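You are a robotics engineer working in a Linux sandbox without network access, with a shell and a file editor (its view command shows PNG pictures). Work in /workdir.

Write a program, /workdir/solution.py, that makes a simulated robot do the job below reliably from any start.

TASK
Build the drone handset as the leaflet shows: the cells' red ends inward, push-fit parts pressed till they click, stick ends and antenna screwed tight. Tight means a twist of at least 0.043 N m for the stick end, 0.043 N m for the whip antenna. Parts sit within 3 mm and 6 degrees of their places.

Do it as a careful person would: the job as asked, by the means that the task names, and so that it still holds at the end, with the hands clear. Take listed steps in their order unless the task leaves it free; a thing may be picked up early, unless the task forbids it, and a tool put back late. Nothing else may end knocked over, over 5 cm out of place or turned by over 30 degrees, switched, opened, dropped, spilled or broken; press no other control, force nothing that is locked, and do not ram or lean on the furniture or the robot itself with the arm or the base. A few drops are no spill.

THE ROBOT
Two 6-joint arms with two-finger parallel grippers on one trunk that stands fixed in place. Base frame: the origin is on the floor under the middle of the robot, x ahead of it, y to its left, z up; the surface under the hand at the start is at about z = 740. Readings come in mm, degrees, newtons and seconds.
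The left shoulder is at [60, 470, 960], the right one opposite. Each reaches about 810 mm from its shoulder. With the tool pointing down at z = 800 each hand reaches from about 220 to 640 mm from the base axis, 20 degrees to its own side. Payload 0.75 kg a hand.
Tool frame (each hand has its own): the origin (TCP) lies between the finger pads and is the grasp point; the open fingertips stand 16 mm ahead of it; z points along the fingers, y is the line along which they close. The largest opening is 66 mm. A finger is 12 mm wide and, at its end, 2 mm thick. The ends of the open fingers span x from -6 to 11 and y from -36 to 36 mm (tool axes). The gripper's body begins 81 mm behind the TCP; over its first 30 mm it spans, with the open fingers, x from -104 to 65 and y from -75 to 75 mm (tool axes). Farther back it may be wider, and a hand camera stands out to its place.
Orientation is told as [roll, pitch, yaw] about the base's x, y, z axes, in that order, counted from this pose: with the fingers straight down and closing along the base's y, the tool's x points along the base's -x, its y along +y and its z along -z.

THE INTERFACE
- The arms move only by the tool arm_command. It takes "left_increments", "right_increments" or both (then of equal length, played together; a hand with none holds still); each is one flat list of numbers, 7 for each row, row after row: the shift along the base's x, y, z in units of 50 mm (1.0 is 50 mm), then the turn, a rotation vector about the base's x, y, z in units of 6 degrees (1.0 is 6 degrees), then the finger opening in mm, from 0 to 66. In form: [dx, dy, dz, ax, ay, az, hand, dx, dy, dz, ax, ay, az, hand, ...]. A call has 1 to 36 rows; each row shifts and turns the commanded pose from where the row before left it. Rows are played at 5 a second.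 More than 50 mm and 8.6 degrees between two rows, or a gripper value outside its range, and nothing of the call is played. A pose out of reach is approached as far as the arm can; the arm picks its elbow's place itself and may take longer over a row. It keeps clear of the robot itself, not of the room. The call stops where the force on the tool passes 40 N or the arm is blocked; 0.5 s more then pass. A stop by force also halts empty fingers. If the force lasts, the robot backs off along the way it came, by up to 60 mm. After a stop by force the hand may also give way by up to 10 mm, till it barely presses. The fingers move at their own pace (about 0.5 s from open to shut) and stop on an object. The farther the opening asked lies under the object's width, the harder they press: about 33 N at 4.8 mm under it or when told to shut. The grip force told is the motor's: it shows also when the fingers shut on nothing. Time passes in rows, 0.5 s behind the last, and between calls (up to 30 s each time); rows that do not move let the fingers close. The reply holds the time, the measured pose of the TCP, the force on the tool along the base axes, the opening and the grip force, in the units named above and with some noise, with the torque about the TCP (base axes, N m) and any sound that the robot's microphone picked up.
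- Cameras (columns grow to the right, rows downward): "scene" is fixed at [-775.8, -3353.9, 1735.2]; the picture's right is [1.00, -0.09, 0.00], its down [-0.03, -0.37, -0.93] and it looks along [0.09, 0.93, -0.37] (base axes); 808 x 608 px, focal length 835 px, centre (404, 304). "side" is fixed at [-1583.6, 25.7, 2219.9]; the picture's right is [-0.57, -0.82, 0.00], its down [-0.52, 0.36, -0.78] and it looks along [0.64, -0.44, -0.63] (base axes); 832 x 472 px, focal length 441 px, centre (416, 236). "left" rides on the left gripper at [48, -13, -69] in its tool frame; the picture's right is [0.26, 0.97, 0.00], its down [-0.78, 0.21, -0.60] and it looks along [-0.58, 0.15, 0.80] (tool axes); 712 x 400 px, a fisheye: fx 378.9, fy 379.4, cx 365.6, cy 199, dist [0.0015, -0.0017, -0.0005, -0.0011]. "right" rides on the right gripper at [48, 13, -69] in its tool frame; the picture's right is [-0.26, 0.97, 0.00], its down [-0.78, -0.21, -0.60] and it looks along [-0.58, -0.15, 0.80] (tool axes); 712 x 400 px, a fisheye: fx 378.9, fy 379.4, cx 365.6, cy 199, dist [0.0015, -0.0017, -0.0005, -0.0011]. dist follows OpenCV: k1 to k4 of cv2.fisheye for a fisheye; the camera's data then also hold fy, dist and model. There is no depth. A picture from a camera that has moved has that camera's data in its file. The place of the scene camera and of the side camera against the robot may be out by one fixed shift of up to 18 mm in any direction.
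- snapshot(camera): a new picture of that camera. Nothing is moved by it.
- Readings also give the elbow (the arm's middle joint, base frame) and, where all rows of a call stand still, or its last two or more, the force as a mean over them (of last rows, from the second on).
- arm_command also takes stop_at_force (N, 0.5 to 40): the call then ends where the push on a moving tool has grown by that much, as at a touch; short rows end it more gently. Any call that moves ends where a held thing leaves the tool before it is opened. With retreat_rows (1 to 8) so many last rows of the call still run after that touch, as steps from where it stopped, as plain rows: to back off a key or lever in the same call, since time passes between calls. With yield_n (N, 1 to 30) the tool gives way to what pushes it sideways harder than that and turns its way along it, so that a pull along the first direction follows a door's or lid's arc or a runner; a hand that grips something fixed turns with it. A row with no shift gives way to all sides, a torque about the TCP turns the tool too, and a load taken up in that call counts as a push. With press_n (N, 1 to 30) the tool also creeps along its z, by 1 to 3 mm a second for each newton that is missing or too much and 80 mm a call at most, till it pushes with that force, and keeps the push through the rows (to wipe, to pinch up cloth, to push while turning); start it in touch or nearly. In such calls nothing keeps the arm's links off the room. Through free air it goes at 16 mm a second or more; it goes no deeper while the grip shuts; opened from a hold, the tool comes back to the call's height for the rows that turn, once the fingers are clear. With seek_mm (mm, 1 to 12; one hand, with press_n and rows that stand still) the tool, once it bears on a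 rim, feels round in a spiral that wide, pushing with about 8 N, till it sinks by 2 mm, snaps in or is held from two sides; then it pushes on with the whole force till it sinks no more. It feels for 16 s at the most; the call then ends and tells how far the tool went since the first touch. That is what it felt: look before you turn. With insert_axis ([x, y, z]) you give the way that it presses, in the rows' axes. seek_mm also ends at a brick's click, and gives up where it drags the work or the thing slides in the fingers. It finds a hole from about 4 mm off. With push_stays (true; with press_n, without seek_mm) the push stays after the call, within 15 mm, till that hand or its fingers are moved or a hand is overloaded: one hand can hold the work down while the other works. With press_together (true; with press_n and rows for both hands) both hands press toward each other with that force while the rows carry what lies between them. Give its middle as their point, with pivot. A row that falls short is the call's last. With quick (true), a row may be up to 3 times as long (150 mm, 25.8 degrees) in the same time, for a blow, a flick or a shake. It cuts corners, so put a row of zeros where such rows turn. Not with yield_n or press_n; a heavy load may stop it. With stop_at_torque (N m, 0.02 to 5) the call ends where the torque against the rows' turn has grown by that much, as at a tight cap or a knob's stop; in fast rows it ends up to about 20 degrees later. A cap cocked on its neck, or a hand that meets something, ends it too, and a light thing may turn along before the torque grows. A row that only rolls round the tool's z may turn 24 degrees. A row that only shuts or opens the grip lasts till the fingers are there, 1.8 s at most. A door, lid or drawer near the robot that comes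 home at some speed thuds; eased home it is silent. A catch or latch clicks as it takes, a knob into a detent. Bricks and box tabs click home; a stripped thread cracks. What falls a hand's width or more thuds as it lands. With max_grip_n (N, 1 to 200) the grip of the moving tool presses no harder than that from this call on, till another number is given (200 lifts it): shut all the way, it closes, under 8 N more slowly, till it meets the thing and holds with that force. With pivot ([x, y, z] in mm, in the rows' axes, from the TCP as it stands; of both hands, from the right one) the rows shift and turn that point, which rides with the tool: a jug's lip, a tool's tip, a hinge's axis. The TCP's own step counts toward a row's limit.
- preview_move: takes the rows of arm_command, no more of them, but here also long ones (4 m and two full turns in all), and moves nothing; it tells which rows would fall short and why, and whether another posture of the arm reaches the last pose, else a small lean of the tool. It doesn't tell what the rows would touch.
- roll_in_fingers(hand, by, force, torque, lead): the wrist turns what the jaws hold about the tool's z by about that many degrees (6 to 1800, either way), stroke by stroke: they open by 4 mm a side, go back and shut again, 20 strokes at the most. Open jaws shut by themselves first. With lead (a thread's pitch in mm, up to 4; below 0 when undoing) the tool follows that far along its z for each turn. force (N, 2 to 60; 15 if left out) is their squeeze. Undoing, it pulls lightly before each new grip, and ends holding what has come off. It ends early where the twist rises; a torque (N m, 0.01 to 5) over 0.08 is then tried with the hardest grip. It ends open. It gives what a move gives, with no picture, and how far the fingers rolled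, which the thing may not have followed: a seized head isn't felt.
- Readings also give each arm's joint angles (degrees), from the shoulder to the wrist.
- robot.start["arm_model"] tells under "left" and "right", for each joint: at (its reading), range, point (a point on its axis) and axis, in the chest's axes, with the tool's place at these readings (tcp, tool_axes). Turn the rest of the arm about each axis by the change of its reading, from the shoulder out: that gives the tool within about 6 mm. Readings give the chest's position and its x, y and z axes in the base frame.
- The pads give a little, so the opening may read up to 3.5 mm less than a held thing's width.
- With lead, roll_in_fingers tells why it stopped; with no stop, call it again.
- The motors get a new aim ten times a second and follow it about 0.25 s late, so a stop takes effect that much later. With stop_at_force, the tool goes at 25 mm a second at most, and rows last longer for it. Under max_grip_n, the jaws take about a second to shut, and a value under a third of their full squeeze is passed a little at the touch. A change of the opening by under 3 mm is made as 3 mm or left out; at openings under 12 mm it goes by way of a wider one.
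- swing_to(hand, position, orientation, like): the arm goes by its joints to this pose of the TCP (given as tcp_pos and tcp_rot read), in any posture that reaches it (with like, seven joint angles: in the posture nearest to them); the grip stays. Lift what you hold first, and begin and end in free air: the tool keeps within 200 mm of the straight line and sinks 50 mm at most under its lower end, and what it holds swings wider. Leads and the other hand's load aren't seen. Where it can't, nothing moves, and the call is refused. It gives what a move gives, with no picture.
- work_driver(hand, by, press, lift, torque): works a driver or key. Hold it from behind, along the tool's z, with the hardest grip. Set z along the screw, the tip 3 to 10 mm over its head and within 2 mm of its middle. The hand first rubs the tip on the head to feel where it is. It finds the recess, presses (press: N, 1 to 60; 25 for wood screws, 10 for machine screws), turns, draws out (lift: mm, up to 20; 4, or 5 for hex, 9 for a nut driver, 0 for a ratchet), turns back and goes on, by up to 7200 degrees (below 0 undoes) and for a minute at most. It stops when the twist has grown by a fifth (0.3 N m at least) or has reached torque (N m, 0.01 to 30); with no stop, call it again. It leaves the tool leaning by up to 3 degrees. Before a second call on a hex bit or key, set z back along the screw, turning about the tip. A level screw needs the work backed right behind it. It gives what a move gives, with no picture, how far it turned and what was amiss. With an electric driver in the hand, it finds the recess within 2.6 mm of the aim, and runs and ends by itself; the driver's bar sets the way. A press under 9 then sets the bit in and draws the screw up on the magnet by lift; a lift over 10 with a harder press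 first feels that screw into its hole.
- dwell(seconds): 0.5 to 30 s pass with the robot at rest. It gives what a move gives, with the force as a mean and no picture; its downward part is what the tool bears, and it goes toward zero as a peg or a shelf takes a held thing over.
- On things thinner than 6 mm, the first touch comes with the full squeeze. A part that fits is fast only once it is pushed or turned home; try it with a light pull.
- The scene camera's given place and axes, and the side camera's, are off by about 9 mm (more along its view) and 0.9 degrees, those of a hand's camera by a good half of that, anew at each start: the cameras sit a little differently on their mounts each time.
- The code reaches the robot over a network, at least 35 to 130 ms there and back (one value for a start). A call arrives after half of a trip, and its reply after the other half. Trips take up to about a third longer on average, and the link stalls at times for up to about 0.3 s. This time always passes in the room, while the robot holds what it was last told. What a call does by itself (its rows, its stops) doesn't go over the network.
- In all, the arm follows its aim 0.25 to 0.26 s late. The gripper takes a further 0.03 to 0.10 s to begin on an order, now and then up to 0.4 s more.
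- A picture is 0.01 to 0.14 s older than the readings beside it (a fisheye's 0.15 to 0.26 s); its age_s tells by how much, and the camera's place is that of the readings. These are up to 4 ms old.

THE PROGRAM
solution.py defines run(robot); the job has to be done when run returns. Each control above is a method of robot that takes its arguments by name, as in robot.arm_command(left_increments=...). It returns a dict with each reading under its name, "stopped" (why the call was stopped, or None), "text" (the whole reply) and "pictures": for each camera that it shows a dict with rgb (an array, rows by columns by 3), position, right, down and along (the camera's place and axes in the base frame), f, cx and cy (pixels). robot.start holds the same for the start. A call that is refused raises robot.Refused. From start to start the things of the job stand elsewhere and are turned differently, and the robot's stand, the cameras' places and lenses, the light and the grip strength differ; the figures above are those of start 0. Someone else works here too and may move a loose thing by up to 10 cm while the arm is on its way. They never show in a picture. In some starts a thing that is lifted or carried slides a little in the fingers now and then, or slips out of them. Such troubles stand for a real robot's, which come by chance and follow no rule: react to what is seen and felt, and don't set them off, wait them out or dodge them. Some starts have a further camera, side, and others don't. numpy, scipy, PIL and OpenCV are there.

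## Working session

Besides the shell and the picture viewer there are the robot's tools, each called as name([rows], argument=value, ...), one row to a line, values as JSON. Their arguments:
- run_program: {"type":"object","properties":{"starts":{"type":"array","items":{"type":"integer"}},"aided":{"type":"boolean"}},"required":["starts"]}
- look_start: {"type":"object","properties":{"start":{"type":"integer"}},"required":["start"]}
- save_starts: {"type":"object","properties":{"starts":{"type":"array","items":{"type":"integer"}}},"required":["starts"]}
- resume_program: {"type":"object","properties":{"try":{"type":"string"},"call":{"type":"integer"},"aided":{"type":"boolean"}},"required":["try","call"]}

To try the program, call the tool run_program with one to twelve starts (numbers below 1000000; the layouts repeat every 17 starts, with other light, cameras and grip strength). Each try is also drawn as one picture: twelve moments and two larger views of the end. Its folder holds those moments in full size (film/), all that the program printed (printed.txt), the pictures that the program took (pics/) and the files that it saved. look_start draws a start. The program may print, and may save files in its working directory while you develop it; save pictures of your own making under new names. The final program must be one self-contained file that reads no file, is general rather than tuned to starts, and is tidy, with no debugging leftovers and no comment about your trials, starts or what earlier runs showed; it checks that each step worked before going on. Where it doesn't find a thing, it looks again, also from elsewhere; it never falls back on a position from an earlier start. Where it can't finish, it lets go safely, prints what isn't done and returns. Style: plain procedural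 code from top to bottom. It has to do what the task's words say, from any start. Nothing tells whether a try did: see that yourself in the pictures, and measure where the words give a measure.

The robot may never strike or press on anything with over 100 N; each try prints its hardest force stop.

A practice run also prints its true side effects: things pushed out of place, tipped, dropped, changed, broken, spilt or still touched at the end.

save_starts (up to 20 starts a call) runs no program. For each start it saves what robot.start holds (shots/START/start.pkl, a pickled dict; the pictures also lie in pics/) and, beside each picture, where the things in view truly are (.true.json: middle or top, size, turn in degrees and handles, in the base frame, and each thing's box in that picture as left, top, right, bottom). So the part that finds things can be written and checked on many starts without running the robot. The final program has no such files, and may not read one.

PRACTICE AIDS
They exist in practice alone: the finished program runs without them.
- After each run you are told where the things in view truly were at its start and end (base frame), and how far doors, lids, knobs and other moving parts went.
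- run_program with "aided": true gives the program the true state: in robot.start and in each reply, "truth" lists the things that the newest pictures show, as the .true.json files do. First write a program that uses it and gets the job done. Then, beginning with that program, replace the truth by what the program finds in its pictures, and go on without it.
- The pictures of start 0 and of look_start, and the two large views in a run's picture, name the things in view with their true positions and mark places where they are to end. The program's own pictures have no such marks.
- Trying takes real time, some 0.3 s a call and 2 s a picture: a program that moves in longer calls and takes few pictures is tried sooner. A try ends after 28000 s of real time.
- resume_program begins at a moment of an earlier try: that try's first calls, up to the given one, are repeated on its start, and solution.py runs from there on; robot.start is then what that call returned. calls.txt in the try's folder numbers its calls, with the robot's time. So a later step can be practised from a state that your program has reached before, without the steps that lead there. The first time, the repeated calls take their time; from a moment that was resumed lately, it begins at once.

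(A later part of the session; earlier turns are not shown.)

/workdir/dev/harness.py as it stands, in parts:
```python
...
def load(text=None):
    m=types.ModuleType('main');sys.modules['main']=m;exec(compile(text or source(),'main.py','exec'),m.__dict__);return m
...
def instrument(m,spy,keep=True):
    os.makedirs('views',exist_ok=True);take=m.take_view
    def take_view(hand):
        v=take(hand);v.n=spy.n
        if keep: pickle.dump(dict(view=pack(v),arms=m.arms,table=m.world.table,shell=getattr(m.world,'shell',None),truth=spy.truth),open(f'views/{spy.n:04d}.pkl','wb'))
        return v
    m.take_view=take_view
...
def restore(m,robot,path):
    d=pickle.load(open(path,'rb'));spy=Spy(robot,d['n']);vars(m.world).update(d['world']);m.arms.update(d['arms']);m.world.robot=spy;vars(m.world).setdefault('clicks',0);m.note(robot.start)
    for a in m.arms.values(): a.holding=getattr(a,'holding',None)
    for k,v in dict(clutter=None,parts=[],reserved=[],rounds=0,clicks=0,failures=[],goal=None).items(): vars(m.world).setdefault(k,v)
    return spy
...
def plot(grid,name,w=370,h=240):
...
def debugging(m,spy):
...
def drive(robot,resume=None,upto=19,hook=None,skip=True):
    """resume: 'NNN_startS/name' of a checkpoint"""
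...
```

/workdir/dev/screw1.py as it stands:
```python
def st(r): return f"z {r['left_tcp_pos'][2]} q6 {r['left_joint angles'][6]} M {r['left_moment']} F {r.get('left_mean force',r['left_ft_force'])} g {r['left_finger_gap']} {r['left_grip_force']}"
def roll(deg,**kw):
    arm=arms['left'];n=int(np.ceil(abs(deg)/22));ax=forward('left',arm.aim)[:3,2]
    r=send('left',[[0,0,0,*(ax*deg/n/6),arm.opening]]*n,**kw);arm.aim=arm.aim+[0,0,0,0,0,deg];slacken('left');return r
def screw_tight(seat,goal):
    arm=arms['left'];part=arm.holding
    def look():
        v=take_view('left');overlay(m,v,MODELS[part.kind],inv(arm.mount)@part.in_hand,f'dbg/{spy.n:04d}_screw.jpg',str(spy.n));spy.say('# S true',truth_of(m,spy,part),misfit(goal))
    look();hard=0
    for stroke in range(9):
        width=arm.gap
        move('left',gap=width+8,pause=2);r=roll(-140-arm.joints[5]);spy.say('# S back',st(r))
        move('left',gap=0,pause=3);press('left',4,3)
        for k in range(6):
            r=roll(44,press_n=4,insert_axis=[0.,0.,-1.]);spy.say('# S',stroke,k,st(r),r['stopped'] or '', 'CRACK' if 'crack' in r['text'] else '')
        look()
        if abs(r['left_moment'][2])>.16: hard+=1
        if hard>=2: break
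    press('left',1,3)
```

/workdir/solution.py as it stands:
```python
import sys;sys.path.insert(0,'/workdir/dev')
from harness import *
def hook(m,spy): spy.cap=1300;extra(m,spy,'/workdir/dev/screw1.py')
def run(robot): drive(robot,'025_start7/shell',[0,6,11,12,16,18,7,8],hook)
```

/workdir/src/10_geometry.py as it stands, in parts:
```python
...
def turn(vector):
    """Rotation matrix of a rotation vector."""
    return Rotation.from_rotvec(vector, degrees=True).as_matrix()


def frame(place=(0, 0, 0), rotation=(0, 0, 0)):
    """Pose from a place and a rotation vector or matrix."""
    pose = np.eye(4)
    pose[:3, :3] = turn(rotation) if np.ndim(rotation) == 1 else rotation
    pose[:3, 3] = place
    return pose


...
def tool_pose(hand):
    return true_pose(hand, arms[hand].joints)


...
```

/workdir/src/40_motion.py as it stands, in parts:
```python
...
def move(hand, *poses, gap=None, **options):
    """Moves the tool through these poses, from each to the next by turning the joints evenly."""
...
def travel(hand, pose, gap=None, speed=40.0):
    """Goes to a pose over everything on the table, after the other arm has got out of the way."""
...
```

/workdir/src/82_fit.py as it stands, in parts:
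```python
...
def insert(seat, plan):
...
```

```bash
cd /workdir && cat dev/resp.py dev/mech.py dev/stiff.py | cut -c1-260; for r in 018 019 020 021 022; do echo == $r; cat runs/${r}_start7/solution.py 2>/dev/null | head -5 | cut -c1-200; done
```

```text
import sys;sys.path.insert(0,'/workdir/dev')
from harness import *
m=load();globals().update({k:v for k,v in vars(m).items() if not k.startswith('__')})
L=pickle.load(open(glob.glob('runs/021*/log.pkl')[0],'rb'));h='left'
def jac(q):
    p=forward(h,q);return np.array([np.r_[(forward(h,q+.01*d)[:3,3]-p[:3,3]),untwist(forward(h,q+.01*d)@inv(p))[:3]]/.01 for d in np.eye(6)]).T
J=np.array([jac(l[0]) for l in L]);F0,S,F1=(np.array([l[k] for l in L]) for k in (1,2,4));DQ=np.array([l[3]-l[0] for l in L])
A=np.array([np.linalg.solve(j,np.r_[s,0,0,0]) for j,s in zip(J,S)])
# which linear map takes force to lead?  d(lead)=A-DQ
for name,Jv in (('tcp',J[:,:3,:3]),('wrist',np.array([jac(l[0])[:3,:3]-np.cross(jac(l[0])[3:,:3].T,199.8*forward(h,l[0])[:3,2]).T*np.pi/180 for l in L]))):
    T=-np.einsum('nij,ni->nj',Jv,F1-F0)*180/np.pi/1000
    for j in range(3):
        c=np.linalg.lstsq((A-DQ)[:,:3],T[:,j],rcond=None)[0];print(name,j,c,'res',(T[:,j]-(A-DQ)[:,:3]@c).std().round(2),'of',T[:,j].std().round(2))
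pickle.dump((J,F0,S,F1,DQ,A),open('/tmp/resp.pkl','wb'))
# quick mechanics helpers, executed inside the main module
SEATS={'main board':(0,6,FLOOR,0),'display':(0,-10,FLOOR+8.1,0),'radio module':(0,24.8,FLOOR+8.1,0),'fan':(0,24.8,FLOOR+18.1,0),'speaker':(0,-50,FLOOR,0)}
def flat(p): return frame((*p[:2,3],world.table),heading(p[:,0])*Z)
def locate(h,kind,pose,turns=(0,),span=10,name=None):
    v=take_view(h);c=camera_pose(v)
    poses=[inv(c)@frame(pose[:3,3],turn(a*Z)@pose[:3,:3]) for a in turns]
    f=search(v,MODELS[kind],poses,span,spread((.7,.7,10),(10,10,1),pose),2,6,(8,4,2.5))
    if name: overlay(m,v,MODELS[kind],f.in_camera,name)
    p=c@f.in_camera;spy.say('locate',kind,round(f.score,2),untwist(inv(pose)@p));return p
def take(h,kind,pose,yaw,tip,width,turns=(0,)):
    def grip(pose): return pose@frame((0,0,tip+15),yaw*Z)@frame(rotation=TOOL_DOWN)@frame(-2*X)
    travel(h,shifted(grip(pose),50*Z),gap=OPEN)
    p=locate(h,kind,pose,turns,name=f'loc{spy.n}.jpg')
    g=grip(p)
    if (g[:3,0]@grip(pose)[:3,0])<0: yaw+=180;g=grip(p)
    move(h,shifted(g,18*Z),gap=width+14);spy.say('settle',settle(h,shifted(g,18*Z),.7))
    move(h,g,speed=10);spy.say('at',untwist(inv(g)@tool_pose(h)))
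    move(h,gap=0,pause=4,max_grip_n=200)
    held=inv(tool_pose(h))@p;spy.say('held',untwist(inv(inv(g)@p)@held),arms[h].gap)
    want=inv(g)@p;held=frame((held[0,3],want[1,3],held[2,3]),want[:3,:3])
    move(h,shifted(g,70*Z))
    v=take_view(h);f=fit(v,MODELS[kind],inv(arms[h].mount)@held,spread((1,2,1),(1.5,.4,1),held),(10,6,4,2.5))
    overlay(m,v,MODELS[kind],f.in_camera,f'held{spy.n}.jpg')
    new=arms[h].mount@f.in_camera;spy.say('inhand',round(f.score,2),untwist(new@inv(held)));return new
def hover(h,kind,held,seat,fitted,height,off=np.eye(4)):
    solids=list(SOLIDS['back shell'])
    for k,s in fitted: solids+=moved(SOLIDS[k],s)
    model=make_model(solids,2)
    for it in range(4):
        goal=world.shell@seat@off@frame(height*Z)@inv(held)
        if it==0: move(h,goal,speed=15)
        settle(h,goal,.25)
        v=take_view(h);c=camera_pose(v)
        part=inv(arms[h].mount)@held;sh=inv(c)@world.shell
        hid=~v.free|silhouette(SOLIDS[kind],part,3)
        fs=fit(v,model,sh,spread((.5,.5,1),(2,2,1)),(10,6,4,2.5),hidden=hid)
        fp=fit(v,MODELS[kind],part,spread((.7,1,.7),(.7,.3,.5),held),(5,3,2.5),others=moved(solids,inv(part)@fs.in_camera))
        world.shell=c@fs.in_camera;held=arms[h].mount@fp.in_camera
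        err=untwist(inv(fs.in_camera@seat@off)@fp.in_camera)
        spy.say('hover',round(fs.score,2),round(fp.score,2),'err',err,'dshell',untwist(inv(sh)@fs.in_camera),'dpart',untwist(inv(part)@fp.in_camera))
        im=overlay(m,v,model,fs.in_camera,None,hidden=hid);overlay(m,v,MODELS[kind],fp.in_camera,f'hov{spy.n}.jpg',im=im)
        if norm(err[3:5])<.35 and abs(err[2])<.6: break
    return held
def report(h,held,seat,tag): spy.say(tag,untwist(inv(world.shell@seat)@tool_pose(h)@held))
def look(h,kind,held,seat,fitted,tag):
    solids=list(SOLIDS['back shell'])
    for k,s in fitted: solids+=moved(SOLIDS[k],s)
    model=make_model(solids,2)
    v=take_view(h);c=camera_pose(v)
    part=inv(arms[h].mount)@held;sh=inv(c)@world.shell
    hid=~v.free|silhouette(SOLIDS[kind],part,3)
    fs=fit(v,model,sh,spread((.5,.5,1),(2,2,1)),(14,10,6,4,2.5),hidden=hid)
    fp=fit(v,MODELS[kind],part,spread((1,2,1),(1,.4,1),held),(8,5,3,2.5),others=moved(solids,inv(part)@fs.in_camera))
    world.shell=c@fs.in_camera;held=arms[h].mount@fp.in_camera
    spy.say(tag,round(fs.score,2),round(fp.score,2),'err',untwist(inv(fs.in_camera@seat)@fp.in_camera).round(1),'dshell',untwist(inv(sh)@fs.in_camera).round(1),'dpart',untwist(inv(part)@fp.in_camera).round(1))
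    im=overlay(m,v,model,fs.in_camera,None,hidden=hid);overlay(m,v,MODELS[kind],fp.in_camera,f'hov{spy.n}.jpg',im=im)
    return held
import sys;sys.path.insert(0,'/workdir/dev')
from base import *
from scipy.optimize import least_squares
for s in (3,5,0,8):
  log,W=pickle.load(open(f'dev/kin{s}.pkl','rb'));st=pickle.load(open(f'shots/{s}/start.pkl','rb'))
  for h in SG:
    L=[l for l in log if l['kind']=='move' and l['h']==h]
    R=R0.copy();p=np.array(st[h+'_tcp_pos']);C=[]
    for l in L:
        for r in l['rows']: R=Rv(r[3:6]*6)@R;p=p+r[:3]*50
        C.append(T(R,p))
    keep=[k for k,l in enumerate(L) if 'cmd' in l];L=[L[k] for k in keep];C=[C[k] for k in keep]
    q=np.array([qof(l['r'],h) for l in L]);J=np.array([jac(h,x) for x in q])
    tau=np.array([j.T@np.r_[l['r'].get(h+'_mean force',l['r'][h+'_ft_force']),l['r'][h+'_moment']] for j,l in zip(J,L)])
    d=np.diff(q,axis=0,prepend=q[:1]);sg=np.sign(d);big=np.abs(d)>.3
    Z=np.array([fk(h,x)[:3,2] for x in q]);g3=np.einsum('ni,nij->nj',np.cross(Z,[0,0,-1.]),J[:,3:])
    s1,s2=np.sin(np.radians(q[:,1]+11.3)),np.sin(np.radians(q[:,1]+q[:,2]))
    def parts(x):
        e=np.array([ik(h,T(c[:3,:3],c[:3,3]+x[:3])) for c in C])-q
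        return e-np.c_[0*s1,x[3]*s1+x[4]*s2+x[5]*g3[:,1],x[6]*s2+x[7]*g3[:,2],x[8]*g3[:,3],x[9]*g3[:,4],0*s1]
    r=least_squares(lambda x:(parts(x)-sg*x[10:16])[big],np.zeros(16),loss='soft_l1',f_scale=.05)
    res=parts(r.x)
    print(s,h[0],'p0',r.x[:3],'sag',r.x[3:10],'db',r.x[10:],'\n    sd',np.array([np.median(np.abs((res-sg*r.x[10:16])[big[:,j],j]))*1.5 for j in range(6)]),'K',-(tau*res).sum(0)/(res*res).sum(0), 'tau sd',np.array([np.std(tau[:,j]-res[:,j]*(tau[:,j]@res[:,j])/
== 018
import sys;sys.path.insert(0,'/workdir/dev')
from harness import *
def run(robot):
    m=load();spy=restore(m,robot,'/workdir/runs/014_start7/cp_hover.pkl');instrument(m,spy);extra(m,spy,'/workdir/dev/mech.py')
    globals().update({k:v for k,v in vars(m).items() if not k.startswith('__')})
== 019
import sys;sys.path.insert(0,'/workdir/dev')
from harness import *
def run(robot):
    m=load();spy=restore(m,robot,'/workdir/runs/014_start7/cp_hover.pkl');instrument(m,spy);extra(m,spy,'/workdir/dev/mech.py')
    globals().update({k:v for k,v in vars(m).items() if not k.startswith('__')})
== 020
import sys;sys.path.insert(0,'/workdir/dev')
from harness import *
def run(robot):
    m=load();spy=restore(m,robot,'/workdir/runs/014_start7/cp_hover.pkl');instrument(m,spy);extra(m,spy,'/workdir/dev/mech.py')
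    globals().update({k:v for k,v in vars(m).items() if not k.startswith('__')})
== 021
import sys;sys.path.insert(0,'/workdir/dev')
from harness import *
def run(robot):
    m=load();spy=restore(m,robot,'/workdir/runs/014_start7/cp_hover.pkl');instrument(m,spy);extra(m,spy,'/workdir/dev/mech.py')
    globals().update({k:v for k,v in vars(m).items() if not k.startswith('__')})
== 022
import sys;sys.path.insert(0,'/workdir/dev')
from harness import *
def run(robot):
    m=load();spy=restore(m,robot,'/workdir/runs/014_start7/cp_hover.pkl');instrument(m,spy);extra(m,spy,'/workdir/dev/mech.py')
    globals().update({k:v for k,v in vars(m).items() if not k.startswith('__')})
```

```bash
cd /workdir && for r in 019 020 021 022; do echo == $r; tail -n +6 runs/${r}_start7/solution.py | cut -c1-220; done
```

```text
== 019
    h='left';arm=arms[h]
    p=tool_pose(h);move(h,shifted(p,70*Z));move(h,shifted(p,50*Z),speed=12);note(robot.dwell(seconds=20))
    log=[]
    for kw in (dict(yield_n=30),{}):
      for j,steps in ((4,[.1]*8+[-.1]*10+[.1]*5),(3,[.1]*8+[-.1]*10+[.1]*5)):
        o=[];q0=arm.joints;M=[]
        for s in steps:
            drive(h,[arm.aim+s*np.eye(6)[j]],free=False,pause=0,**kw);o.append((arm.joints-q0)[j]);log.append((j,s,arm.aim,arm.joints,spy.last['left_ft_force'],spy.last['left_moment']))
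        print(kw,j,np.array(o),arm.joints-q0)
    pickle.dump(log,open('log.pkl','wb'))
== 020
    h='left';arm=arms[h]
    p=tool_pose(h);move(h,shifted(p,70*Z));move(h,shifted(p,50*Z),speed=12);note(robot.dwell(seconds=30));note(robot.dwell(seconds=30))
    log=[]
    for k,step,n in ((0,.1/50,20),(2,.15/50,20),(4,.05/6,24),(5,.1/6,20)):
        for s in [1]*n+[-1]*n:
            r=send(h,[[*(s*step*np.eye(6)[k]),0],[0]*7,[0]*7]);log.append((k,s*step*(50 if k<3 else 6),arm.joints,r['left_mean force'] if 'left_mean force' in r else r['left_ft_force'],r['left_moment']))
    pickle.dump(log,open('log.pkl','wb'))
== 021
    h='left';arm=arms[h];rng=np.random.default_rng(1)
    p=tool_pose(h);move(h,shifted(p,70*Z));log=[]
    for d in ((0,0,62),(60,-70,62),(-90,80,70)):
        move(h,shifted(p,d));cum=np.zeros(3)
        for k in range(70):
            s=rng.normal(size=3)*rng.choice([.5,1,2])*[1,1,1.5]-.15*cum;cum+=s;q=arm.joints;F=spy.last['left_ft_force']
            r=send(h,[[*s/50,0,0,0,0],[0]*7]);log.append((q,np.array(F),s,arm.joints,np.array(r['left_ft_force'])))
    pickle.dump(log,open('log.pkl','wb'))
== 022
    h='left';arm=arms[h];rng=np.random.default_rng(1)
    p=tool_pose(h);move(h,shifted(p,70*Z));log=[]
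    def go(points):
        d=np.diff(np.vstack([np.zeros(3),points]),axis=0)
        send(h,[[*s/50,0,0,0,0] for s in d]);return tool_pose(h)
    for d in ((0,0,62),(60,-70,62)):
        move(h,shifted(p,d));R=unit((tool_pose(h)[:3,3]-shoulder(h))*[1,1,0]);T=np.cross(Z,R);B=np.array([R,T,Z])
        for mode in (0,1):
          cum=np.zeros(3);extra_z=0
          for k in range(20):
            off=np.r_[rng.uniform(-1.5,1.5,2),0]*(k>=8)
            if mode==0: pts=np.array([[-5,-5,16],[-5,-5,16],[1.2,1.7,10],[1.2,1.7,7],[0,0,4],[0,0,2],[0,0,0]])
            else: pts=np.array([[-5,-5,16],[-5,-5,16],[-2,-2,10],[0,0,6],[0,0,3],[0,0,0]])
            a=go((pts+off-cum)@B);b=go(np.array([[0,0,-1.5],[0,0,-3]]));cum=off+[0,0,-3]
            log.append((d,mode,k,off,B@apply(a,15*Z),B@apply(b,15*Z),untwist(a@inv(p))[:3]))
          go(np.array([-cum])@B)
    pickle.dump(log,open('log.pkl','wb'))
```

```bash
cd /workdir && W=200 ./tr 030 126 215 | grep -v "CHECKP" | cut -c1-190 | head -150
```

```text
[126] # SEAT 0 main board real 0
[127] l 10 [395.6,433.0,802.3] [1.2,-3.3,-53.9] F [7.45,-1.49,-4.2] g 65.7 0.1 t 207.1 
[128] # close main board 0.65 0.65 [ 0.1 -0. 0.1 -0.7 -0.6 1.4] TRUE 394 436 740 -144 0
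[129] l 5 [397.9,433.1,770.2] [1.6,-3.6,-53.8] F [0.6,-1.26,3.14] g 57.6 0.0 t 210.1 
[130] l 2 [396.6,434.7,770.2] [1.4,-3.5,-53.6] F [3.3,-1.8,-0.6] g 57.6 0.1 t 211.1 
[131] l 4 [396.0,434.6,758.6] [1.3,-3.3,-53.4] F [-3.6,0.7,3.4] g 57.6 0.1 t 212.4 
[132] l 3 [396.5,434.6,758.3] [1.4,-3.4,-53.2] F [-2.13,0.26,4.9] g 42.6 29.9 t 213.8 
[132] # gripped [ 0. -0. -0.1 0.3 -0. -0.7] 42.6 43.9
[133] l 6 [398.9,433.9,791.3] [1.6,-3.8,-53.5] F [-0.89,-0.29,-6.08] g 42.6 30.5 t 215.6 
[134] # hand main board 0.71 [ 0. -0.3 -0.1 1.1 -0.1 -0.8] TRUE 396 435 772 -144 0
[135] l 14 [437.8,150.9,810.4] [-3.5,-0.3,-0.2] F [-5.28,4.51,2.04] g 42.6 30.0 t 219.8 
[136] # handset 5 0.62 437.95 [ 0. -0. -0. -0.3 0. -0.3]
[136] # work main board 0.74 [ 0. -0. -0. 0.2 -0. -0.1] TRUE 438 157 792 -90 1
[137] l 7 [441.9,146.8,780.2] [-4.3,-1.2,0.6] F [1.14,-0.87,3.13] g 42.6 29.9 t 223.0 
[138] # handset 5 0.59 712.59 [ 0. -0. 0. -0.2 -0.3 -0.2]
[138] # work main board 0.68 [ 0. -0.1 0.1 0. -0. -0.1] TRUE 442 153 761 -90 1
[138] # hover [ 0.6 -0.3 0.3 1.1 5.1 3.6]
[138] # enter [ 0.6 -0.3 0.3 1.1 5.1 16.2] 8.6 0.0 0
[139] l 2 [438.6,147.2,778.8] [-4.0,-0.8,0.4] F [6.8,-4.6,-1.9] g 42.6 30.2 t 225.7 
[139] # enter [ 0.2 0.1 0.2 0.1 1.5 15. ] 7.4 -5.7 0
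[140] l 2 [437.5,147.9,777.2] [-4.0,-0.8,0.4] F [5.9,-3.4,-0.3] g 42.6 29.7 t 226.7 
[140] # enter [ 0.2 0.1 0.2 -0.6 0.3 13.4] 5.8 -4.1 0
[141] l 2 [435.8,147.9,774.0] [-4.1,-1.0,0.3] F [4.8,-2.4,0.7] g 42.6 29.9 t 227.7 
[141] # enter [ 0.4 -0. 0. -0.5 -1.4 10.2] 2.6 -3.1 0
[142] l 2 [436.9,147.2,772.3] [-4.3,-1.2,0.3] F [-0.3,0.2,3.3] g 42.6 29.9 t 228.6 
[142] # enter [ 0.6 -0.3 -0. 0.3 -0.3 8.4] 0.8 -0.5 0
[143] l 2 [436.4,147.8,770.0] [-4.1,-1.1,0.3] F [-3.6,2.6,2.6] g 42.6 30.1 t 229.6 
[143] # enter [ 0.5 -0.1 -0. -0.3 -0.8 6.2] -1.4 -1.2 0
[144] l 2 [437.1,147.5,769.2] [-4.2,-1.3,0.3] F [-0.6,-0.5,2.0] g 42.6 29.6 t 230.6 
[144] # enter [ 0.7 -0.2 -0. 0. -0.1 5.3] -2.3 -1.8 0
[145] l 6 {'press_n': 6,'insert_axis': [0.0,0.0,-1.0]} [437.5,147.7,764.2] [-4.3,-1.3,0.3] F [-2.28,1.5,8.34] g 42.6 29.9 t 232.3 
[145] # pressed 6 0 [ 0.6 -0.3 -0.1 -0.1 0.2 0.3]
[146] l 6 {'press_n': 6,'insert_axis': [0.0,0.0,-1.0]} [437.5,147.7,764.3] [-4.3,-1.3,0.3] F [-3.55,2.22,9.26] g 42.6 30.1 t 234.1 
[146] # pressed 6 0 [ 0.6 -0.3 -0.1 -0.1 0.2 0.4]
[147] l 4 {'press_n': 1,'insert_axis': [0.0,0.0,-1.0]} [437.5,147.7,764.5] [-4.2,-1.3,0.3] F [-2.07,1.38,5.66] g 42.6 29.9 t 235.4 
[147] # home 0 [ 0.6 -0.2 -0.1 -0.1 0.3 0.6]
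[148] l 2 [436.6,148.3,764.3] [-4.1,-1.1,0.3] F [-2.6,1.37,2.31] g 54.6 0.0 t 236.6 
[149] l 4 [435.4,148.3,793.2] [-4.1,-0.8,0.2] F [1.8,-0.5,-4.8] g 54.6 0.0 t 237.9 
[150] l 2 [435.1,148.2,794.8] [-4.1,-0.8,0.2] F [1.62,-1.33,-4.97] g 65.7 0.1 t 239.1 
[151] # handset 5 0.55 1487.1 [-0.2 0.3 0.1 0.1 0.5 0.8]
[151] # done main board 0.58 [ 0.5 -0.5 -0.3 0.3 0.1 0.2] TRUE 437 153 746 -90 0
[151] # SEAT 6 speaker real 44
[152] l 11 [262.4,-43.8,800.8] [-4.1,1.6,-1.4] F [-2.65,6.37,2.12] g 65.7 0.0 t 243.3 
[153] # close speaker 0.47 0.47 [ 0.1 0.1 0. -1.1 -0.5 -0.2] TRUE 273 -37 740 30 0
[154] l 4 [264.2,-46.4,775.0] [-3.9,1.6,-0.9] F [-5.83,13.0,2.4] g 39.6 0.0 t 245.0 
[155] l 2 [265.4,-46.4,773.0] [-4.1,1.5,-0.8] F [-5.2,10.9,2.8] g 39.6 0.0 t 245.9 
[156] l 2 [267.8,-46.9,774.6] [-4.1,1.5,-0.6] F [-7.0,13.9,2.7] g 39.6 0.1 t 246.9 
[157] l 4 [268.5,-47.1,763.4] [-4.2,1.3,-0.6] F [1.4,-1.3,3.2] g 39.6 0.1 t 248.2 
[158] l 3 [268.5,-46.7,762.8] [-4.1,1.2,-0.6] F [-0.5,2.04,3.7] g 24.3 29.9 t 249.6 
[158] # gripped [-0.1 -0.1 -0. -1.6 0.1 -0.5] 24.3 26
[159] l 7 [267.8,-46.4,790.2] [-3.7,1.5,-0.8] F [-0.09,-1.32,-5.25] g 24.3 29.7 t 251.6 
[160] # hand speaker 0.43 [ 0.6 0.8 -0.1 -0.3 0.4 0.5] TRUE 272 -37 767 31 0
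[161] l 17 [377.6,141.6,816.1] [0.5,-4.7,-89.6] F [0.06,-0.11,2.66] g 24.3 29.5 t 256.1 
[162] # handset 5 0.4 1275.01 [ 0. -0.2 -0.2 0.2 -0.1 -0.3]
[162] # work speaker 0.41 [-0. -0.1 -0. 0.5 -0.3 0.1] TRUE 381 153 792 -59 0
[163] l 7 [379.9,141.0,778.7] [1.2,-5.0,-89.4] F [1.15,-1.28,3.06] g 24.3 29.8 t 259.6 
[164] # handset 5 0.39 1437.94 [ 0.1 0.1 0.1 -0. 0.1 -0.1]
[164] # handset 18 0.39 1438.09 [ 0.1 0.1 0.1 -0. 0.1 -0.1]
[164] # work speaker 0.54 [-0. -0.1 -0. 0.1 -0.1 -0.1] TRUE 383 151 755 -59 1
[164] # hover [-0.1 -0.4 0.2 2.4 2.1 0.3]
[164] # enter [-0.1 -0.4 0.2 2.4 2.1 9.3] 5.3 0.0 0
[165] l 2 [378.4,143.9,776.7] [0.9,-4.7,-89.6] F [2.2,-4.5,0.5] g 24.3 30.5 t 263.0 
[165] # enter [-0.4 -0.2 -0. -2.4 0.3 7.2] 3.2 -2.8 0
[166] l 2 [379.2,143.1,775.8] [1.2,-4.9,-89.6] F [2.7,-1.4,2.4] g 24.3 28.9 t 264.0 
[166] # enter [-0.1 -0.4 -0. -1.4 1.2 6.2] 2.2 -0.9 0
[167] l 2 [377.9,141.8,774.8] [1.3,-5.0,-89.7] F [2.3,-0.6,4.0] g 24.3 29.9 t 265.0 
[167] # enter [ 0. -0.5 -0.1 -0.1 -0.1 5.2] 1.2 0.7 0
[168] l 2 [377.5,142.0,773.5] [1.4,-5.1,-89.7] F [1.6,0.0,9.0] g 24.3 29.8 t 265.9 
[168] # enter [ 0.1 -0.6 -0.1 -0.2 -0.5 3.9] -0.1 5.7 0
[169] l 2 [379.1,140.5,777.7] [0.7,-4.5,-89.6] F [-6.3,6.9,1.7] g 24.3 30.0 t 266.9 
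[169] # enter [-0.5 0.1 0. 0.8 1. 8.3] 4.3 -1.6 1
[170] l 2 [376.8,142.5,774.8] [0.6,-4.4,-89.6] F [5.8,-4.8,-1.8] g 24.3 30.3 t 267.9 
[170] # enter [-0.6 0.2 -0. -1.2 -1.3 5.4] 1.4 -5.1 1
[171] l 2 [377.3,141.9,774.2] [1.0,-4.7,-89.6] F [3.7,-2.5,0.9] g 24.3 29.7 t 268.8 
[171] # enter [-0.3 -0.2 -0. -0.4 -0.7 4.7] 0.7 -2.4 1
[172] l 2 [377.3,142.3,773.6] [1.0,-4.7,-89.6] F [4.2,-5.9,5.1] g 24.3 30.1 t 269.8 
[172] # enter [-0.3 -0.2 -0. -0.8 -0.8 4.1] 0.1 1.8 1
[173] l 2 [378.8,140.6,779.6] [0.5,-4.3,-89.7] F [-5.7,5.0,-0.1] g 24.3 30.0 t 270.7 
[173] # enter [-0.7 0.3 -0.1 0.6 0.8 10.2] 6.2 -3.4 2
[173] # slid 6.24
[174] l 2 [376.5,143.5,777.7] [0.3,-4.1,-89.6] F [6.7,-8.0,-5.0] g 24.3 30.1 t 271.7 
[174] # enter [-0.9 0.5 -0. 0.7 -0.7 2.2] -1.8 -8.3 2
[175] l 2 [375.8,144.9,775.8] [0.4,-4.1,-89.6] F [5.7,-7.7,-3.8] g 24.3 29.2 t 272.7 
[175] # enter [-0.8 0.5 -0. -0.7 -1.4 0.3] -3.7 -7.1 2
[176] l 6 {'press_n': 6,'insert_axis': [0.0,0.0,-1.0]} [379.9,143.0,773.5] [1.4,-5.1,-89.6] F [1.31,-2.62,4.05] g 24.3 30.2 t 274.4 
[176] # pressed 6 0 [ 0.1 -0.6 -0. 2.1 2.8 -2.3]
[177] l 6 {'press_n': 13,'insert_axis': [0.0,0.0,-1.0]} [380.3,142.5,773.3] [1.6,-5.3,-89.6] F [-3.67,2.44,14.81] g 24.3 29.9 t 276.2 
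[177] # pressed 13 0 [ 0.3 -0.8 -0. 2.7 3.3 -2.5]
[178] l 6 {'press_n': 19,'insert_axis': [0.0,0.0,-1.0]} [381.2,141.7,771.7] [1.7,-5.5,-89.7] F [-4.23,3.14,18.66] g 24.3 29.7 t 277.9 
[178] # pressed 19 0 [ 0.3 -1. -0.1 3.7 4.1 -4.2]
[179] l 6 {'press_n': 23,'insert_axis': [0.0,0.0,-1.0]} [381.7,140.8,768.4] [1.9,-5.7,-89.6] F [-5.63,4.27,22.31] g 24.3 29.8 t 279.7 
[179] # pressed 23 0 [ 0.5 -1.3 -0. 4.8 4.6 -7.5]
[180] l 6 {'press_n': 23,'insert_axis': [0.0,0.0,-1.0]} [382.1,140.6,767.6] [2.0,-5.8,-89.6] F [-7.54,6.47,24.19] g 24.3 30.2 t 281.4 
[180] # pressed 23 0 [ 0.6 -1.4 -0. 5.1 5. -8.4]
[181] l 4 {'press_n': 1,'insert_axis': [0.0,0.0,-1.0]} [379.6,142.9,768.0] [1.3,-5.1,-89.7] F [-0.67,-0.29,7.99] g 24.3 30.0 t 282.8 
[181] # home 0 [-0.1 -0.6 -0.2 2.3 2.4 -7.8]
[182] l 2 [379.1,143.0,767.9] [1.1,-5.1,-89.5] F [2.06,-3.3,1.44] g 27.3 0.1 t 283.7 
[183] l 3 [373.6,147.5,790.5] [-0.2,-4.0,-89.9] F [0.2,-2.3,-4.9] g 27.3 0.1 t 284.9 
[184] l 2 [373.7,147.4,790.8] [-0.2,-4.1,-89.9] F [1.87,-2.32,-4.83] g 66.0 0.0 t 286.0 
[185] # handset 5 0.38 1802.97 [-0.2 0.2 -0.4 -1.1 -1.4 0.9]
[185] # handset 18 0.38 1803.0 [-0.2 0.2 -0.4 -1.1 -1.4 0.9]
[185] # done speaker 0.68 [ 3. -0.8 -0. 0.1 0.2 2. ] TRUE 380 155 745 -58 11
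[185] # SEAT 11 gimbal real 105
[186] l 10 [333.1,306.6,803.8] [-2.2,-2.9,-29.3] F [5.84,-3.82,-4.58] g 66.0 0.1 t 292.0 
[187] # close gimbal 0.79 0.77 [ 0.5 0.2 0.5 -1. 0.3 -0.1] TRUE 330 312 740 151 0
[188] l 5 [331.5,308.6,776.8] [-2.0,-3.1,-27.9] F [1.26,0.01,2.95] g 60.0 0.0 t 294.5 
[189] l 2 [331.4,307.3,777.2] [-1.6,-2.5,-27.5] F [-5.0,4.2,2.2] g 60.0 0.2 t 295.4 
[190] l 2 [331.5,304.7,777.4] [-1.6,-2.6,-27.5] F [-6.1,4.3,3.1] g 60.0 0.1 t 296.4 
[191] l 4 [330.7,305.3,765.7] [-1.6,-3.3,-27.6] F [1.5,-1.1,3.5] g 60.0 0.0 t 297.8 
[192] l 3 [330.1,306.6,765.4] [-1.6,-2.9,-28.0] F [-1.22,-0.36,4.1] g 45.0 29.8 t 299.1 
[192] # gripped [-0. 0.4 -0.1 2.6 0.1 0.1] 45.0 45.8
[193] l 6 [330.6,305.9,797.7] [-1.7,-3.3,-28.5] F [-0.58,1.85,-6.02] g 45.0 30.0 t 300.9 
[194] # hand gimbal 0.67 [ 0.4 0.8 0.4 1.5 0.2 -0.1] TRUE 330 312 772 150 0
[195] l 11 [428.2,89.6,820.3] [0.2,-4.8,-90.5] F [-8.67,8.16,1.11] g 45.0 29.8 t 304.3 
[196] # handset 5 0.42 558.68 [-0. 0. -0.1 0.4 -0.6 -0.6]
[196] # work gimbal 0.59 [-0. 0.1 0.2 0.1 0. -0. ] TRUE 432 99 794 89 1
[197] l 7 [430.1,90.3,786.6] [1.0,-4.8,-90.4] F [1.54,-1.25,2.53] g 45.0 29.8 t 307.5 
[198] # handset 5 0.37 728.58 [-0.4 -0.2 -0. 0.3 0.3 -0.3]
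[198] # handset 18 0.37 727.09 [-0.4 -0.3 -0.1 0.3 0.3 -0.3]
[198] # work gimbal 0.54 [ 0. -0. 0. 0. 0. -0.] TRUE 434 99 761 89 1
[198] # hover [-0.1 -0.7 -0.4 1.9 -1.4 2.6]
[198] # enter [-0.1 -0.7 -0.4 1.9 -1.4 14.5] 7.6 0.0 0
[199] l 2 [428.0,91.8,783.8] [0.7,-4.5,-90.2] F [1.4,0.0,1.6] g 45.0 30.6 t 310.8 
[199] # enter [ 0.1 -0.5 -0.2 -0.3 2. 11.7] 4.8 0.2 0
[200] l 2 [426.1,92.2,778.6] [0.3,-4.1,-90.3] F [-5.5,7.0,2.2] g 45.0 30.2 t 311.8 
[200] # enter [ 0.5 -0.1 -0.4 -2.3 2.6 6.6] -0.3 0.8 0
[201] l 2 [426.5,91.7,778.1] [0.4,-4.3,-90.2] F [-6.2,6.7,8.8] g 45.0 29.8 t 312.8 
[201] # enter [ 0.3 -0.2 -0.3 -1.9 2. 6. ] -0.9 7.4 0
[202] l 2 [430.0,87.2,788.7] [0.0,-4.0,-90.1] F [-7.3,9.0,1.5] g 45.0 29.6 t 313.7 
[202] # enter [ 0.7 0.1 -0.1 1.6 -2.2 16.7] 9.8 0.1 1
[203] l 2 [427.8,89.0,777.9] [0.8,-4.6,-90.1] F [4.5,-5.9,8.3] g 45.0 30.1 t 314.7 
[203] # enter [ 0. -0.6 -0.2 -0.4 -0.9 5.7] -1.2 6.9 2
[204] l 2 [427.9,88.9,777.9] [0.9,-4.7,-90.1] F [5.9,-5.6,6.8] g 45.0 30.0 t 315.6 
[204] # enter [-0.1 -0.7 -0.2 -0.2 -1.1 5.7] -1.2 5.4 3
[205] l 2 [427.9,89.0,778.0] [0.9,-4.7,-90.1] F [0.9,-2.3,5.2] g 45.0 29.5 t 316.6 
[205] # enter [-0.1 -0.7 -0.2 -0.3 -1. 5.8] -1.1 3.8 4
[206] # handset 5 0.36 806.18 [-0.2 -0.1 -0.1 -0.3 0.3 -0.2]
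[206] # handset 18 0.36 806.18 [-0.2 -0.1 -0.1 -0.3 0.3 -0.2]
[206] # work gimbal 0.51 [ 0. -0.1 -0.3 0.1 -0. -0. ] TRUE 432 98 752 89 1
[207] l 2 [428.2,89.6,778.2] [0.8,-4.6,-90.3] F [-1.0,-2.0,2.3] g 45.0 29.9 t 319.3 
[207] # enter [ 0. -0.8 -0. -0.3 -0.6 6.1] -0.8 0.9 5
[208] l 2 [429.4,92.3,778.0] [0.7,-4.4,-90.2] F [-1.1,-0.7,2.9] g 45.0 30.1 t 320.3 
[208] # enter [ 0.2 -0.7 0.1 0.8 2.2 6. ] -0.9 1.5 6
[209] l 2 [429.3,92.1,777.9] [0.7,-4.4,-90.2] F [1.7,-0.1,2.9] g 45.0 30.3 t 321.2 
[209] # enter [ 0.2 -0.7 0.1 0.7 2. 5.9] -1.0 1.5 7
[210] l 2 [429.0,91.8,777.7] [0.8,-4.4,-90.2] F [2.6,-0.7,2.6] g 45.0 30.1 t 322.2 
[210] # enter [ 0.2 -0.8 0.1 0.5 1.7 5.7] -1.2 1.2 8
[211] l 2 [428.5,90.5,777.0] [0.9,-4.5,-90.1] F [2.9,-1.4,3.9] g 45.0 29.5 t 323.1 
[211] # enter [ 0.1 -0.9 0.2 0. 0.4 5. ] -1.9 2.5 9
[212] l 2 [428.1,90.6,775.9] [0.9,-4.4,-90.1] F [2.3,-0.1,3.3] g 45.0 29.6 t 324.1 
```

```bash
cd /workdir && cat runs/019_start7/printed.txt | cut -c1-220 | head -30; python3 - <<'E'
import pickle,numpy as np
np.set_printoptions(precision=2,suppress=True,linewidth=200)
L=pickle.load(open('runs/022_start7/log.pkl','rb'))
for d in set(l[0] for l in L):
  for mode in (0,1):
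    S=[l for l in L if l[0]==d and l[1]==mode]
    a=np.array([l[4]-l[3] for l in S]);b=np.array([l[5]-l[3] for l in S])
    print(d,mode,'same sd',a[1:8].std(0),b[1:8].std(0),'offs sd',a[8:].std(0),b[8:].std(0),'b-a',(b-a).mean(0),'mean diff',a[8:].mean(0)-a[1:8].mean(0))
    print((a-a[1:].mean(0)).T)
E
```

```text
{'yield_n': 30} 4 [-0.02 -0.11  0.3   0.3   0.29  0.29  0.47  0.59  0.59  0.57  0.71  0.71  0.72  0.35  0.35  0.36  0.36  0.23  0.23  0.15  0.14  0.21  0.21] [-0.02  0.08  0.06  0.04  0.21 -0.06]
{'yield_n': 30} 3 [-0.   -0.    0.36  0.41  0.41  0.41  0.41  0.41  0.41  0.41  0.41  0.41  0.41  0.41 -0.12 -0.12 -0.12 -0.12 -0.12 -0.12 -0.12 -0.12 -0.13] [ 0.05  0.1  -0.02 -0.13  0.33  0.29]
{} 4 [ 0.   -0.01 -0.05  0.38  0.38  0.39  0.62  0.62  0.62  0.62  0.6   0.13  0.13  0.28  0.21  0.21  0.08  0.09  0.1   0.11  0.12  0.13  0.13] [-0.02  0.03  0.03  0.42  0.13 -0.15]
{} 3 [-0.   -0.   -0.05 -0.05  0.36  0.36  0.36  0.36  0.36  0.36  0.36  0.42  0.42  0.36 -0.06 -0.06 -0.06 -0.06 -0.06 -0.06 -0.06 -0.01 -0.01] [-0.   -0.01  0.12 -0.01  0.11 -0.01]
(60, -70, 62) 0 same sd [1.1  0.36 1.15] [1.09 0.27 1.25] offs sd [0.47 0.68 0.86] [0.47 0.68 0.68] b-a [ 0.07  0.03 -2.55] mean diff [ 1.07 -0.23  0.22]
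[[-1.08 -2.84 -0.88 -0.67 -0.13 -1.32  0.29  0.8  -0.21  0.42  0.19  0.48  0.14 -0.24  0.13  1.12  1.01  0.51 -0.01  1.2 ]
 [-0.07  0.04 -0.53  0.2   0.44  0.41  0.6  -0.13 -0.4  -0.46  0.26  0.11  0.81  1.17 -0.21  0.16 -0.2   0.04 -1.59 -0.71]
 [ 0.2  -2.62  0.3   0.    0.01 -0.66  1.    1.   -0.26  0.6  -0.26  0.9   0.33 -0.06 -1.56  0.3   0.    0.43 -1.26  1.8 ]]
(60, -70, 62) 1 same sd [0.57 0.16 0.49] [0.67 0.16 0.76] offs sd [1.18 0.7  1.86] [1.18 0.68 2.19] b-a [ 1.29  0.04 -1.84] mean diff [-0.04  0.19  0.02]
[[-0.92  0.42 -0.15 -0.51  0.87 -0.4   0.65 -0.7  -1.03  1.5  -0.43 -0.83  0.34 -0.24  2.39 -0.98 -0.33 -2.07  0.65  0.88]
 [-0.4  -0.16 -0.13 -0.14  0.02  0.18 -0.36 -0.25 -0.78  0.65  0.48  1.18 -0.53 -0.52  0.9   0.35 -0.47 -0.1   0.73 -1.04]
 [ 0.67  0.33 -0.23 -0.53  0.44 -0.72  0.74 -0.12 -0.79  1.8  -0.39 -1.19 -0.42 -0.99  0.6  -0.79 -1.59 -2.12  0.81  5.14]]
(0, 0, 62) 0 same sd [0.62 0.56 0.92] [0.36 0.49 0.64] offs sd [0.8  0.7  0.51] [0.46 0.62 0.5 ] b-a [ 0.68  0.07 -2.41] mean diff [-0.71  1.32 -0.15]
[[ 0.5   1.3   0.45  0.38  0.53 -0.9   0.73  0.64 -2.    0.69  0.81 -0.14 -0.87 -0.79  0.21  0.3   0.14 -0.92  0.35 -0.93]
 [-0.25 -1.26 -0.85 -0.66 -0.7  -1.67  0.29 -0.98 -0.16 -0.53 -0.91  0.68  0.73  0.92  0.59  0.81  0.23  1.79  0.8   0.89]
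 [ 0.03  0.61  0.71  1.6  -0.87 -1.29  0.16 -0.28 -0.4   1.01 -0.27 -0.55 -0.25 -0.44  0.25  0.22 -0.05 -0.94  0.32  0.46]]
(0, 0, 62) 1 same sd [0.62 0.09 0.56] [0.42 0.13 0.43] offs sd [0.71 0.45 0.68] [0.72 0.4  0.73] b-a [ 1.07  0.04 -2.29] mean diff [-0.41 -1.09  0.13]
[[ 0.43  1.03  1.03 -0.87  0.14 -0.18  0.28  0.39 -0.6   0.28  0.33 -0.13 -0.57  0.3   1.07 -1.01 -0.68  0.82 -0.21 -1.43]
 [ 0.54  0.62  0.62  0.74  0.71  0.58  0.85  0.7  -0.4   0.3  -1.03 -0.76  0.3  -0.63 -0.87  0.31 -0.78 -0.56 -0.44 -0.28]
 [-1.36  0.39  0.39 -0.93 -0.08 -0.83 -0.11  0.59 -0.87  0.12  0.18  0.02 -0.07  0.49  1.87 -0.64 -0.47  0.28  0.22 -0.54]]
```

```bash
cd /workdir && python3 - <<'E'
import pickle,numpy as np,sys
sys.path.insert(0,'dev')
from harness import plot
np.set_printoptions(precision=2,suppress=True,linewidth=200)
L=pickle.load(open('runs/020_start7/log.pkl','rb'))
grid=[]
for k in (0,2,4,5):
    S=[l for l in L if l[0]==k];x=np.cumsum([l[1] for l in S]);q=np.array([l[2] for l in S]);q-=q[0];F=np.array([l[3] for l in S])
    grid.append([(x,q[:,:3]),(x,q[:,3:]),(x,F)])
plot(grid,'/tmp/p.png')
E
```

```text
(no output)
```

View /tmp/p.png

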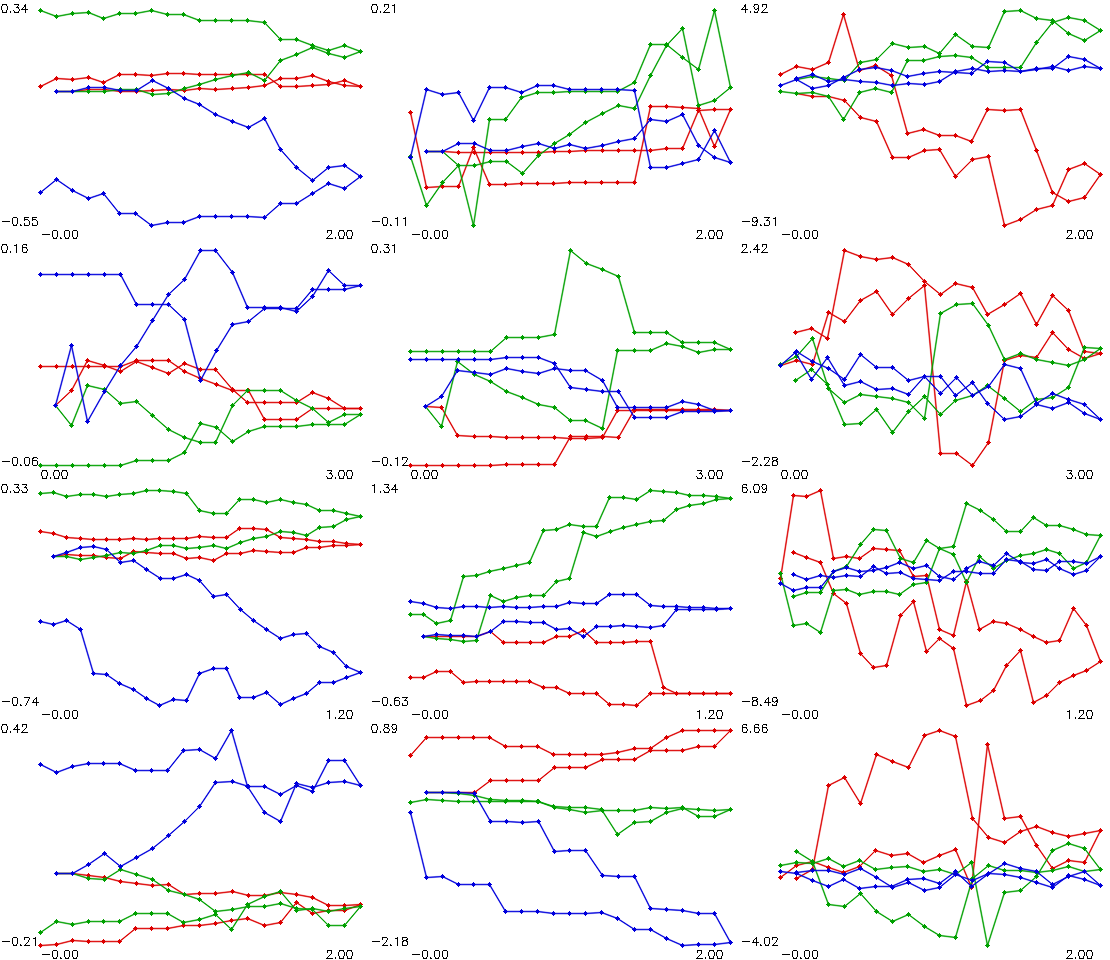

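```bash
cd /workdir && grep -l seek runs/*/trace.txt; for r in 013 014 015 016 017 018; do echo == $r; grep -B2 -A3 seek runs/${r}_start7/trace.txt 2>/dev/null | sed -e 's/ arm_//' -e 's/stops so far: [0-9]*, the hardest at [0-9]* N//' -e 's/, /,/g' -e 's/  */ /g' | cut -c1-420 | head -42; done
```

```text
runs/018_start7/trace.txt
== 013
== 014
== 015
== 016
== 017
== 018
[204] l 8 [470.0,218.6,771.2] [-4.3,10.4,1.1] F [-10.18,5.56,3.27] g 42.6 29.9 t 326.1 
[205] above (2.5,0) 0.56 0.57 err [-0.2 -0.1 0.3 1.8 -1.2 8.1] dshell [-0. 0. -0. -0.1 -0.3 0.3] dpart [ 0. -0.2 -0. 0. 0. -0.1]
[206] l 15 {'press_n': 8,'seek_mm': 4} [473.1,219.2,769.0] [-5.3,7.9,1.9] F [0.97,0.43,10.43] g 42.9 29.9 t 343.6 the left tool went since the first touch: [2.1,1.4,-1.7] / 
[207] pressed 0.55 0.58 err [ 2.1 -0.9 1.2 1.2 5.5 7.1] dshell [ 0. -0.1 -0.2 0.6 -3.1 -0.9] dpart [-0.2 0.3 0. -0. 0. 0.6]
[208] l 6 [465.9,219.1,769.8] [-5.5,7.2,2.0] F [11.87,-3.84,-2.94] g 42.6 29.6 t 345.8 
[209] l 3 [457.6,211.4,789.9] [-5.5,7.8,1.4] F [10.44,-4.94,-4.83] g 42.6 29.9 t 346.9 
[210] l 8 [464.7,218.7,770.3] [-4.5,10.8,0.2] F [-11.24,4.75,3.53] g 42.6 30.2 t 349.1 
[211] above (0,3) 0.22 0.58 err [ 0.6 0.5 -0.3 0.4 -2. 8.2] dshell [-0.5 -0. -0.1 0.7 -1.2 0.7] dpart [ 0.9 0.4 0.1 -0. 0.1 0.2]
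[212] l 15 {'press_n': 8,'seek_mm': 4} [467.2,216.8,765.5] [-4.6,9.1,1.8] F [-1.48,1.37,10.55] g 42.6 30.2 t 366.7 the left tool went since the first touch: [2.2,-1.7,-4.7] / 
[213] pressed 0.31 0.58 err [ 7.3 -0.7 1.5 1.3 3.6 6.6] dshell [-0.2 0.4 -0.3 1.3 -2.7 -1.9] dpart [ 4.7 -0.6 -0.1 0. 0.3 1.7]
[214] l 6 [459.0,215.7,766.7] [-4.0,9.1,3.1] F [12.18,-4.55,-5.3] g 42.6 30.0 t 369.0 
```

```bash
cd /workdir && cat > solution.py <<'E'
import sys;sys.path.insert(0,'/workdir/dev')
from harness import *
def run(robot):
    m=load();spy=restore(m,robot,'/workdir/runs/025_start7/cp_shell.pkl');instrument(m,spy);debugging(m,spy)
    globals().update({k:v for k,v in vars(m).items() if not k.startswith('__')})
    h='left';arm=arms[h]
    travel(h,frame((430,150,840),turn(-20*Z)@TOOL_DOWN),20);move(h,frame((430,150,825),turn(-20*Z)@TOOL_DOWN),speed=8)
    log=[]
    def rec(tag,x): log.append((tag,x,arm.joints,spy.last.get('left_mean force',spy.last['left_ft_force']),spy.last['left_moment'],tool_pose(h)))
    def step(d,dither):
        a=arm.aim+d
        if dither: drive(h,[a+[0,0,0,0,0,dither],a],free=False,pause=2)
        else: drive(h,[a],free=False,pause=2)
    for k in range(8): step(np.zeros(6),0);rec('still',k)
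    for k in range(12): step(np.zeros(6),3);rec('dither',k)
    for dither in (0,3):
        for j,s,n in ((4,.08,10),(2,.1,12),(0,.06,12)):
            x=0
            for sg in [1]*n+[-1]*n:
                x+=sg*s;step(sg*s*np.eye(6)[j],dither);rec(f'j{j}d{dither}',x)
    pickle.dump(log,open('log.pkl','wb'))
E
```

```text
(no output)
```

resume_program(try="025_start7", call=126, aided=true)

```text
start 7: the program ran to its end; ended at 404 s after 158 calls; force stops 0; side effects: none; picture: runs/031_start7/film.png
truly, at the start (base frame, mm): main board middle [394.0, 436.0, 746.0], turned -144.0 degrees; round speaker middle [273.0, -37.0, 745.0], turned 30.0 degrees; round cell middle [320.0, 149.0, 749.0], turned -119.0 degrees; stick gimbal middle [317.0, 53.0, 763.0], turned -159.0 degrees; round cell middle [403.0, -203.0, 749.0], turned -37.0 degrees; stick gimbal middle [346.0, 259.0, 763.0], turned 135.0 degrees; radio module middle [325.0, -197.0, 747.0], turned 167.0 degrees; cooling fan middle [363.0, -24.0, 744.0], turned -95.0 degrees; display middle [435.0, -285.0, 750.0], turned 35.0 degrees; stick end middle [655.0, 151.0, 746.0], turned -162.0 degrees; trim knob middle [745.0, -260.0, 747.0], turned 111.0 degrees; stick end middle [622.0, -61.0, 746.0], turned 104.0 degrees; trim knob middle [324.0, -46.0, 747.0], turned 142.0 degrees; toggle switch middle [316.0, -290.0, 747.0], turned -22.0 degrees; toggle switch middle [551.0, -131.0, 749.0], turned 137.0 degrees; toggle switch middle [543.0, -161.0, 749.0], turned -180.0 degrees
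truly, at the end (base frame, mm): main board middle [394.0, 436.0, 746.0], turned -144.0 degrees; round speaker middle [273.0, -37.0, 745.0], turned 30.0 degrees; round cell middle [320.0, 149.0, 749.0], turned -119.0 degrees; stick gimbal middle [317.0, 53.0, 763.0], turned -159.0 degrees; round cell middle [403.0, -203.0, 749.0], turned -37.0 degrees; stick gimbal middle [330.0, 312.0, 763.0], turned 151.0 degrees; radio module middle [325.0, -197.0, 747.0], turned 167.0 degrees; cooling fan middle [363.0, -24.0, 744.0], turned -95.0 degrees; display middle [435.0, -285.0, 750.0], turned 35.0 degrees; stick end middle [622.0, -61.0, 746.0], turned 104.0 degrees; trim knob middle [324.0, -46.0, 747.0], turned 142.0 degrees; toggle switch middle [316.0, -290.0, 747.0], turned -22.0 degrees; toggle switch middle [551.0, -131.0, 749.0], turned 137.0 degrees; toggle switch middle [543.0, -161.0, 749.0], turned -180.0 degrees; toggle switch middle [652.0, -235.0, 747.0], turned 153.0 degrees; handset front shell middle [567.0, 347.0, 755.0], turned -101.0 degrees
```

```bash
cd /workdir && python3 - <<'E'
import pickle,numpy as np,sys
sys.path.insert(0,'dev')
from harness import plot
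np.set_printoptions(precision=2,suppress=True,linewidth=200)
L=pickle.load(open('runs/031_start7/log.pkl','rb'))
grid=[]
for tag in ('dither','j4d0','j4d3','j2d0','j2d3','j0d0','j0d3'):
    S=[l for l in L if l[0]==tag or (tag=='dither' and l[0]=='still')];x=np.array([l[1] for l in S]) if tag!='dither' else np.arange(len(S));q=np.array([l[2] for l in S]);q-=q[0];F=np.array([l[3] for l in S])
    grid.append([(x,q[:,:3]),(x,q[:,3:]),(x,F)])
plot(grid,'/tmp/p.png',370,170)
E
```

```text
(no output)
```

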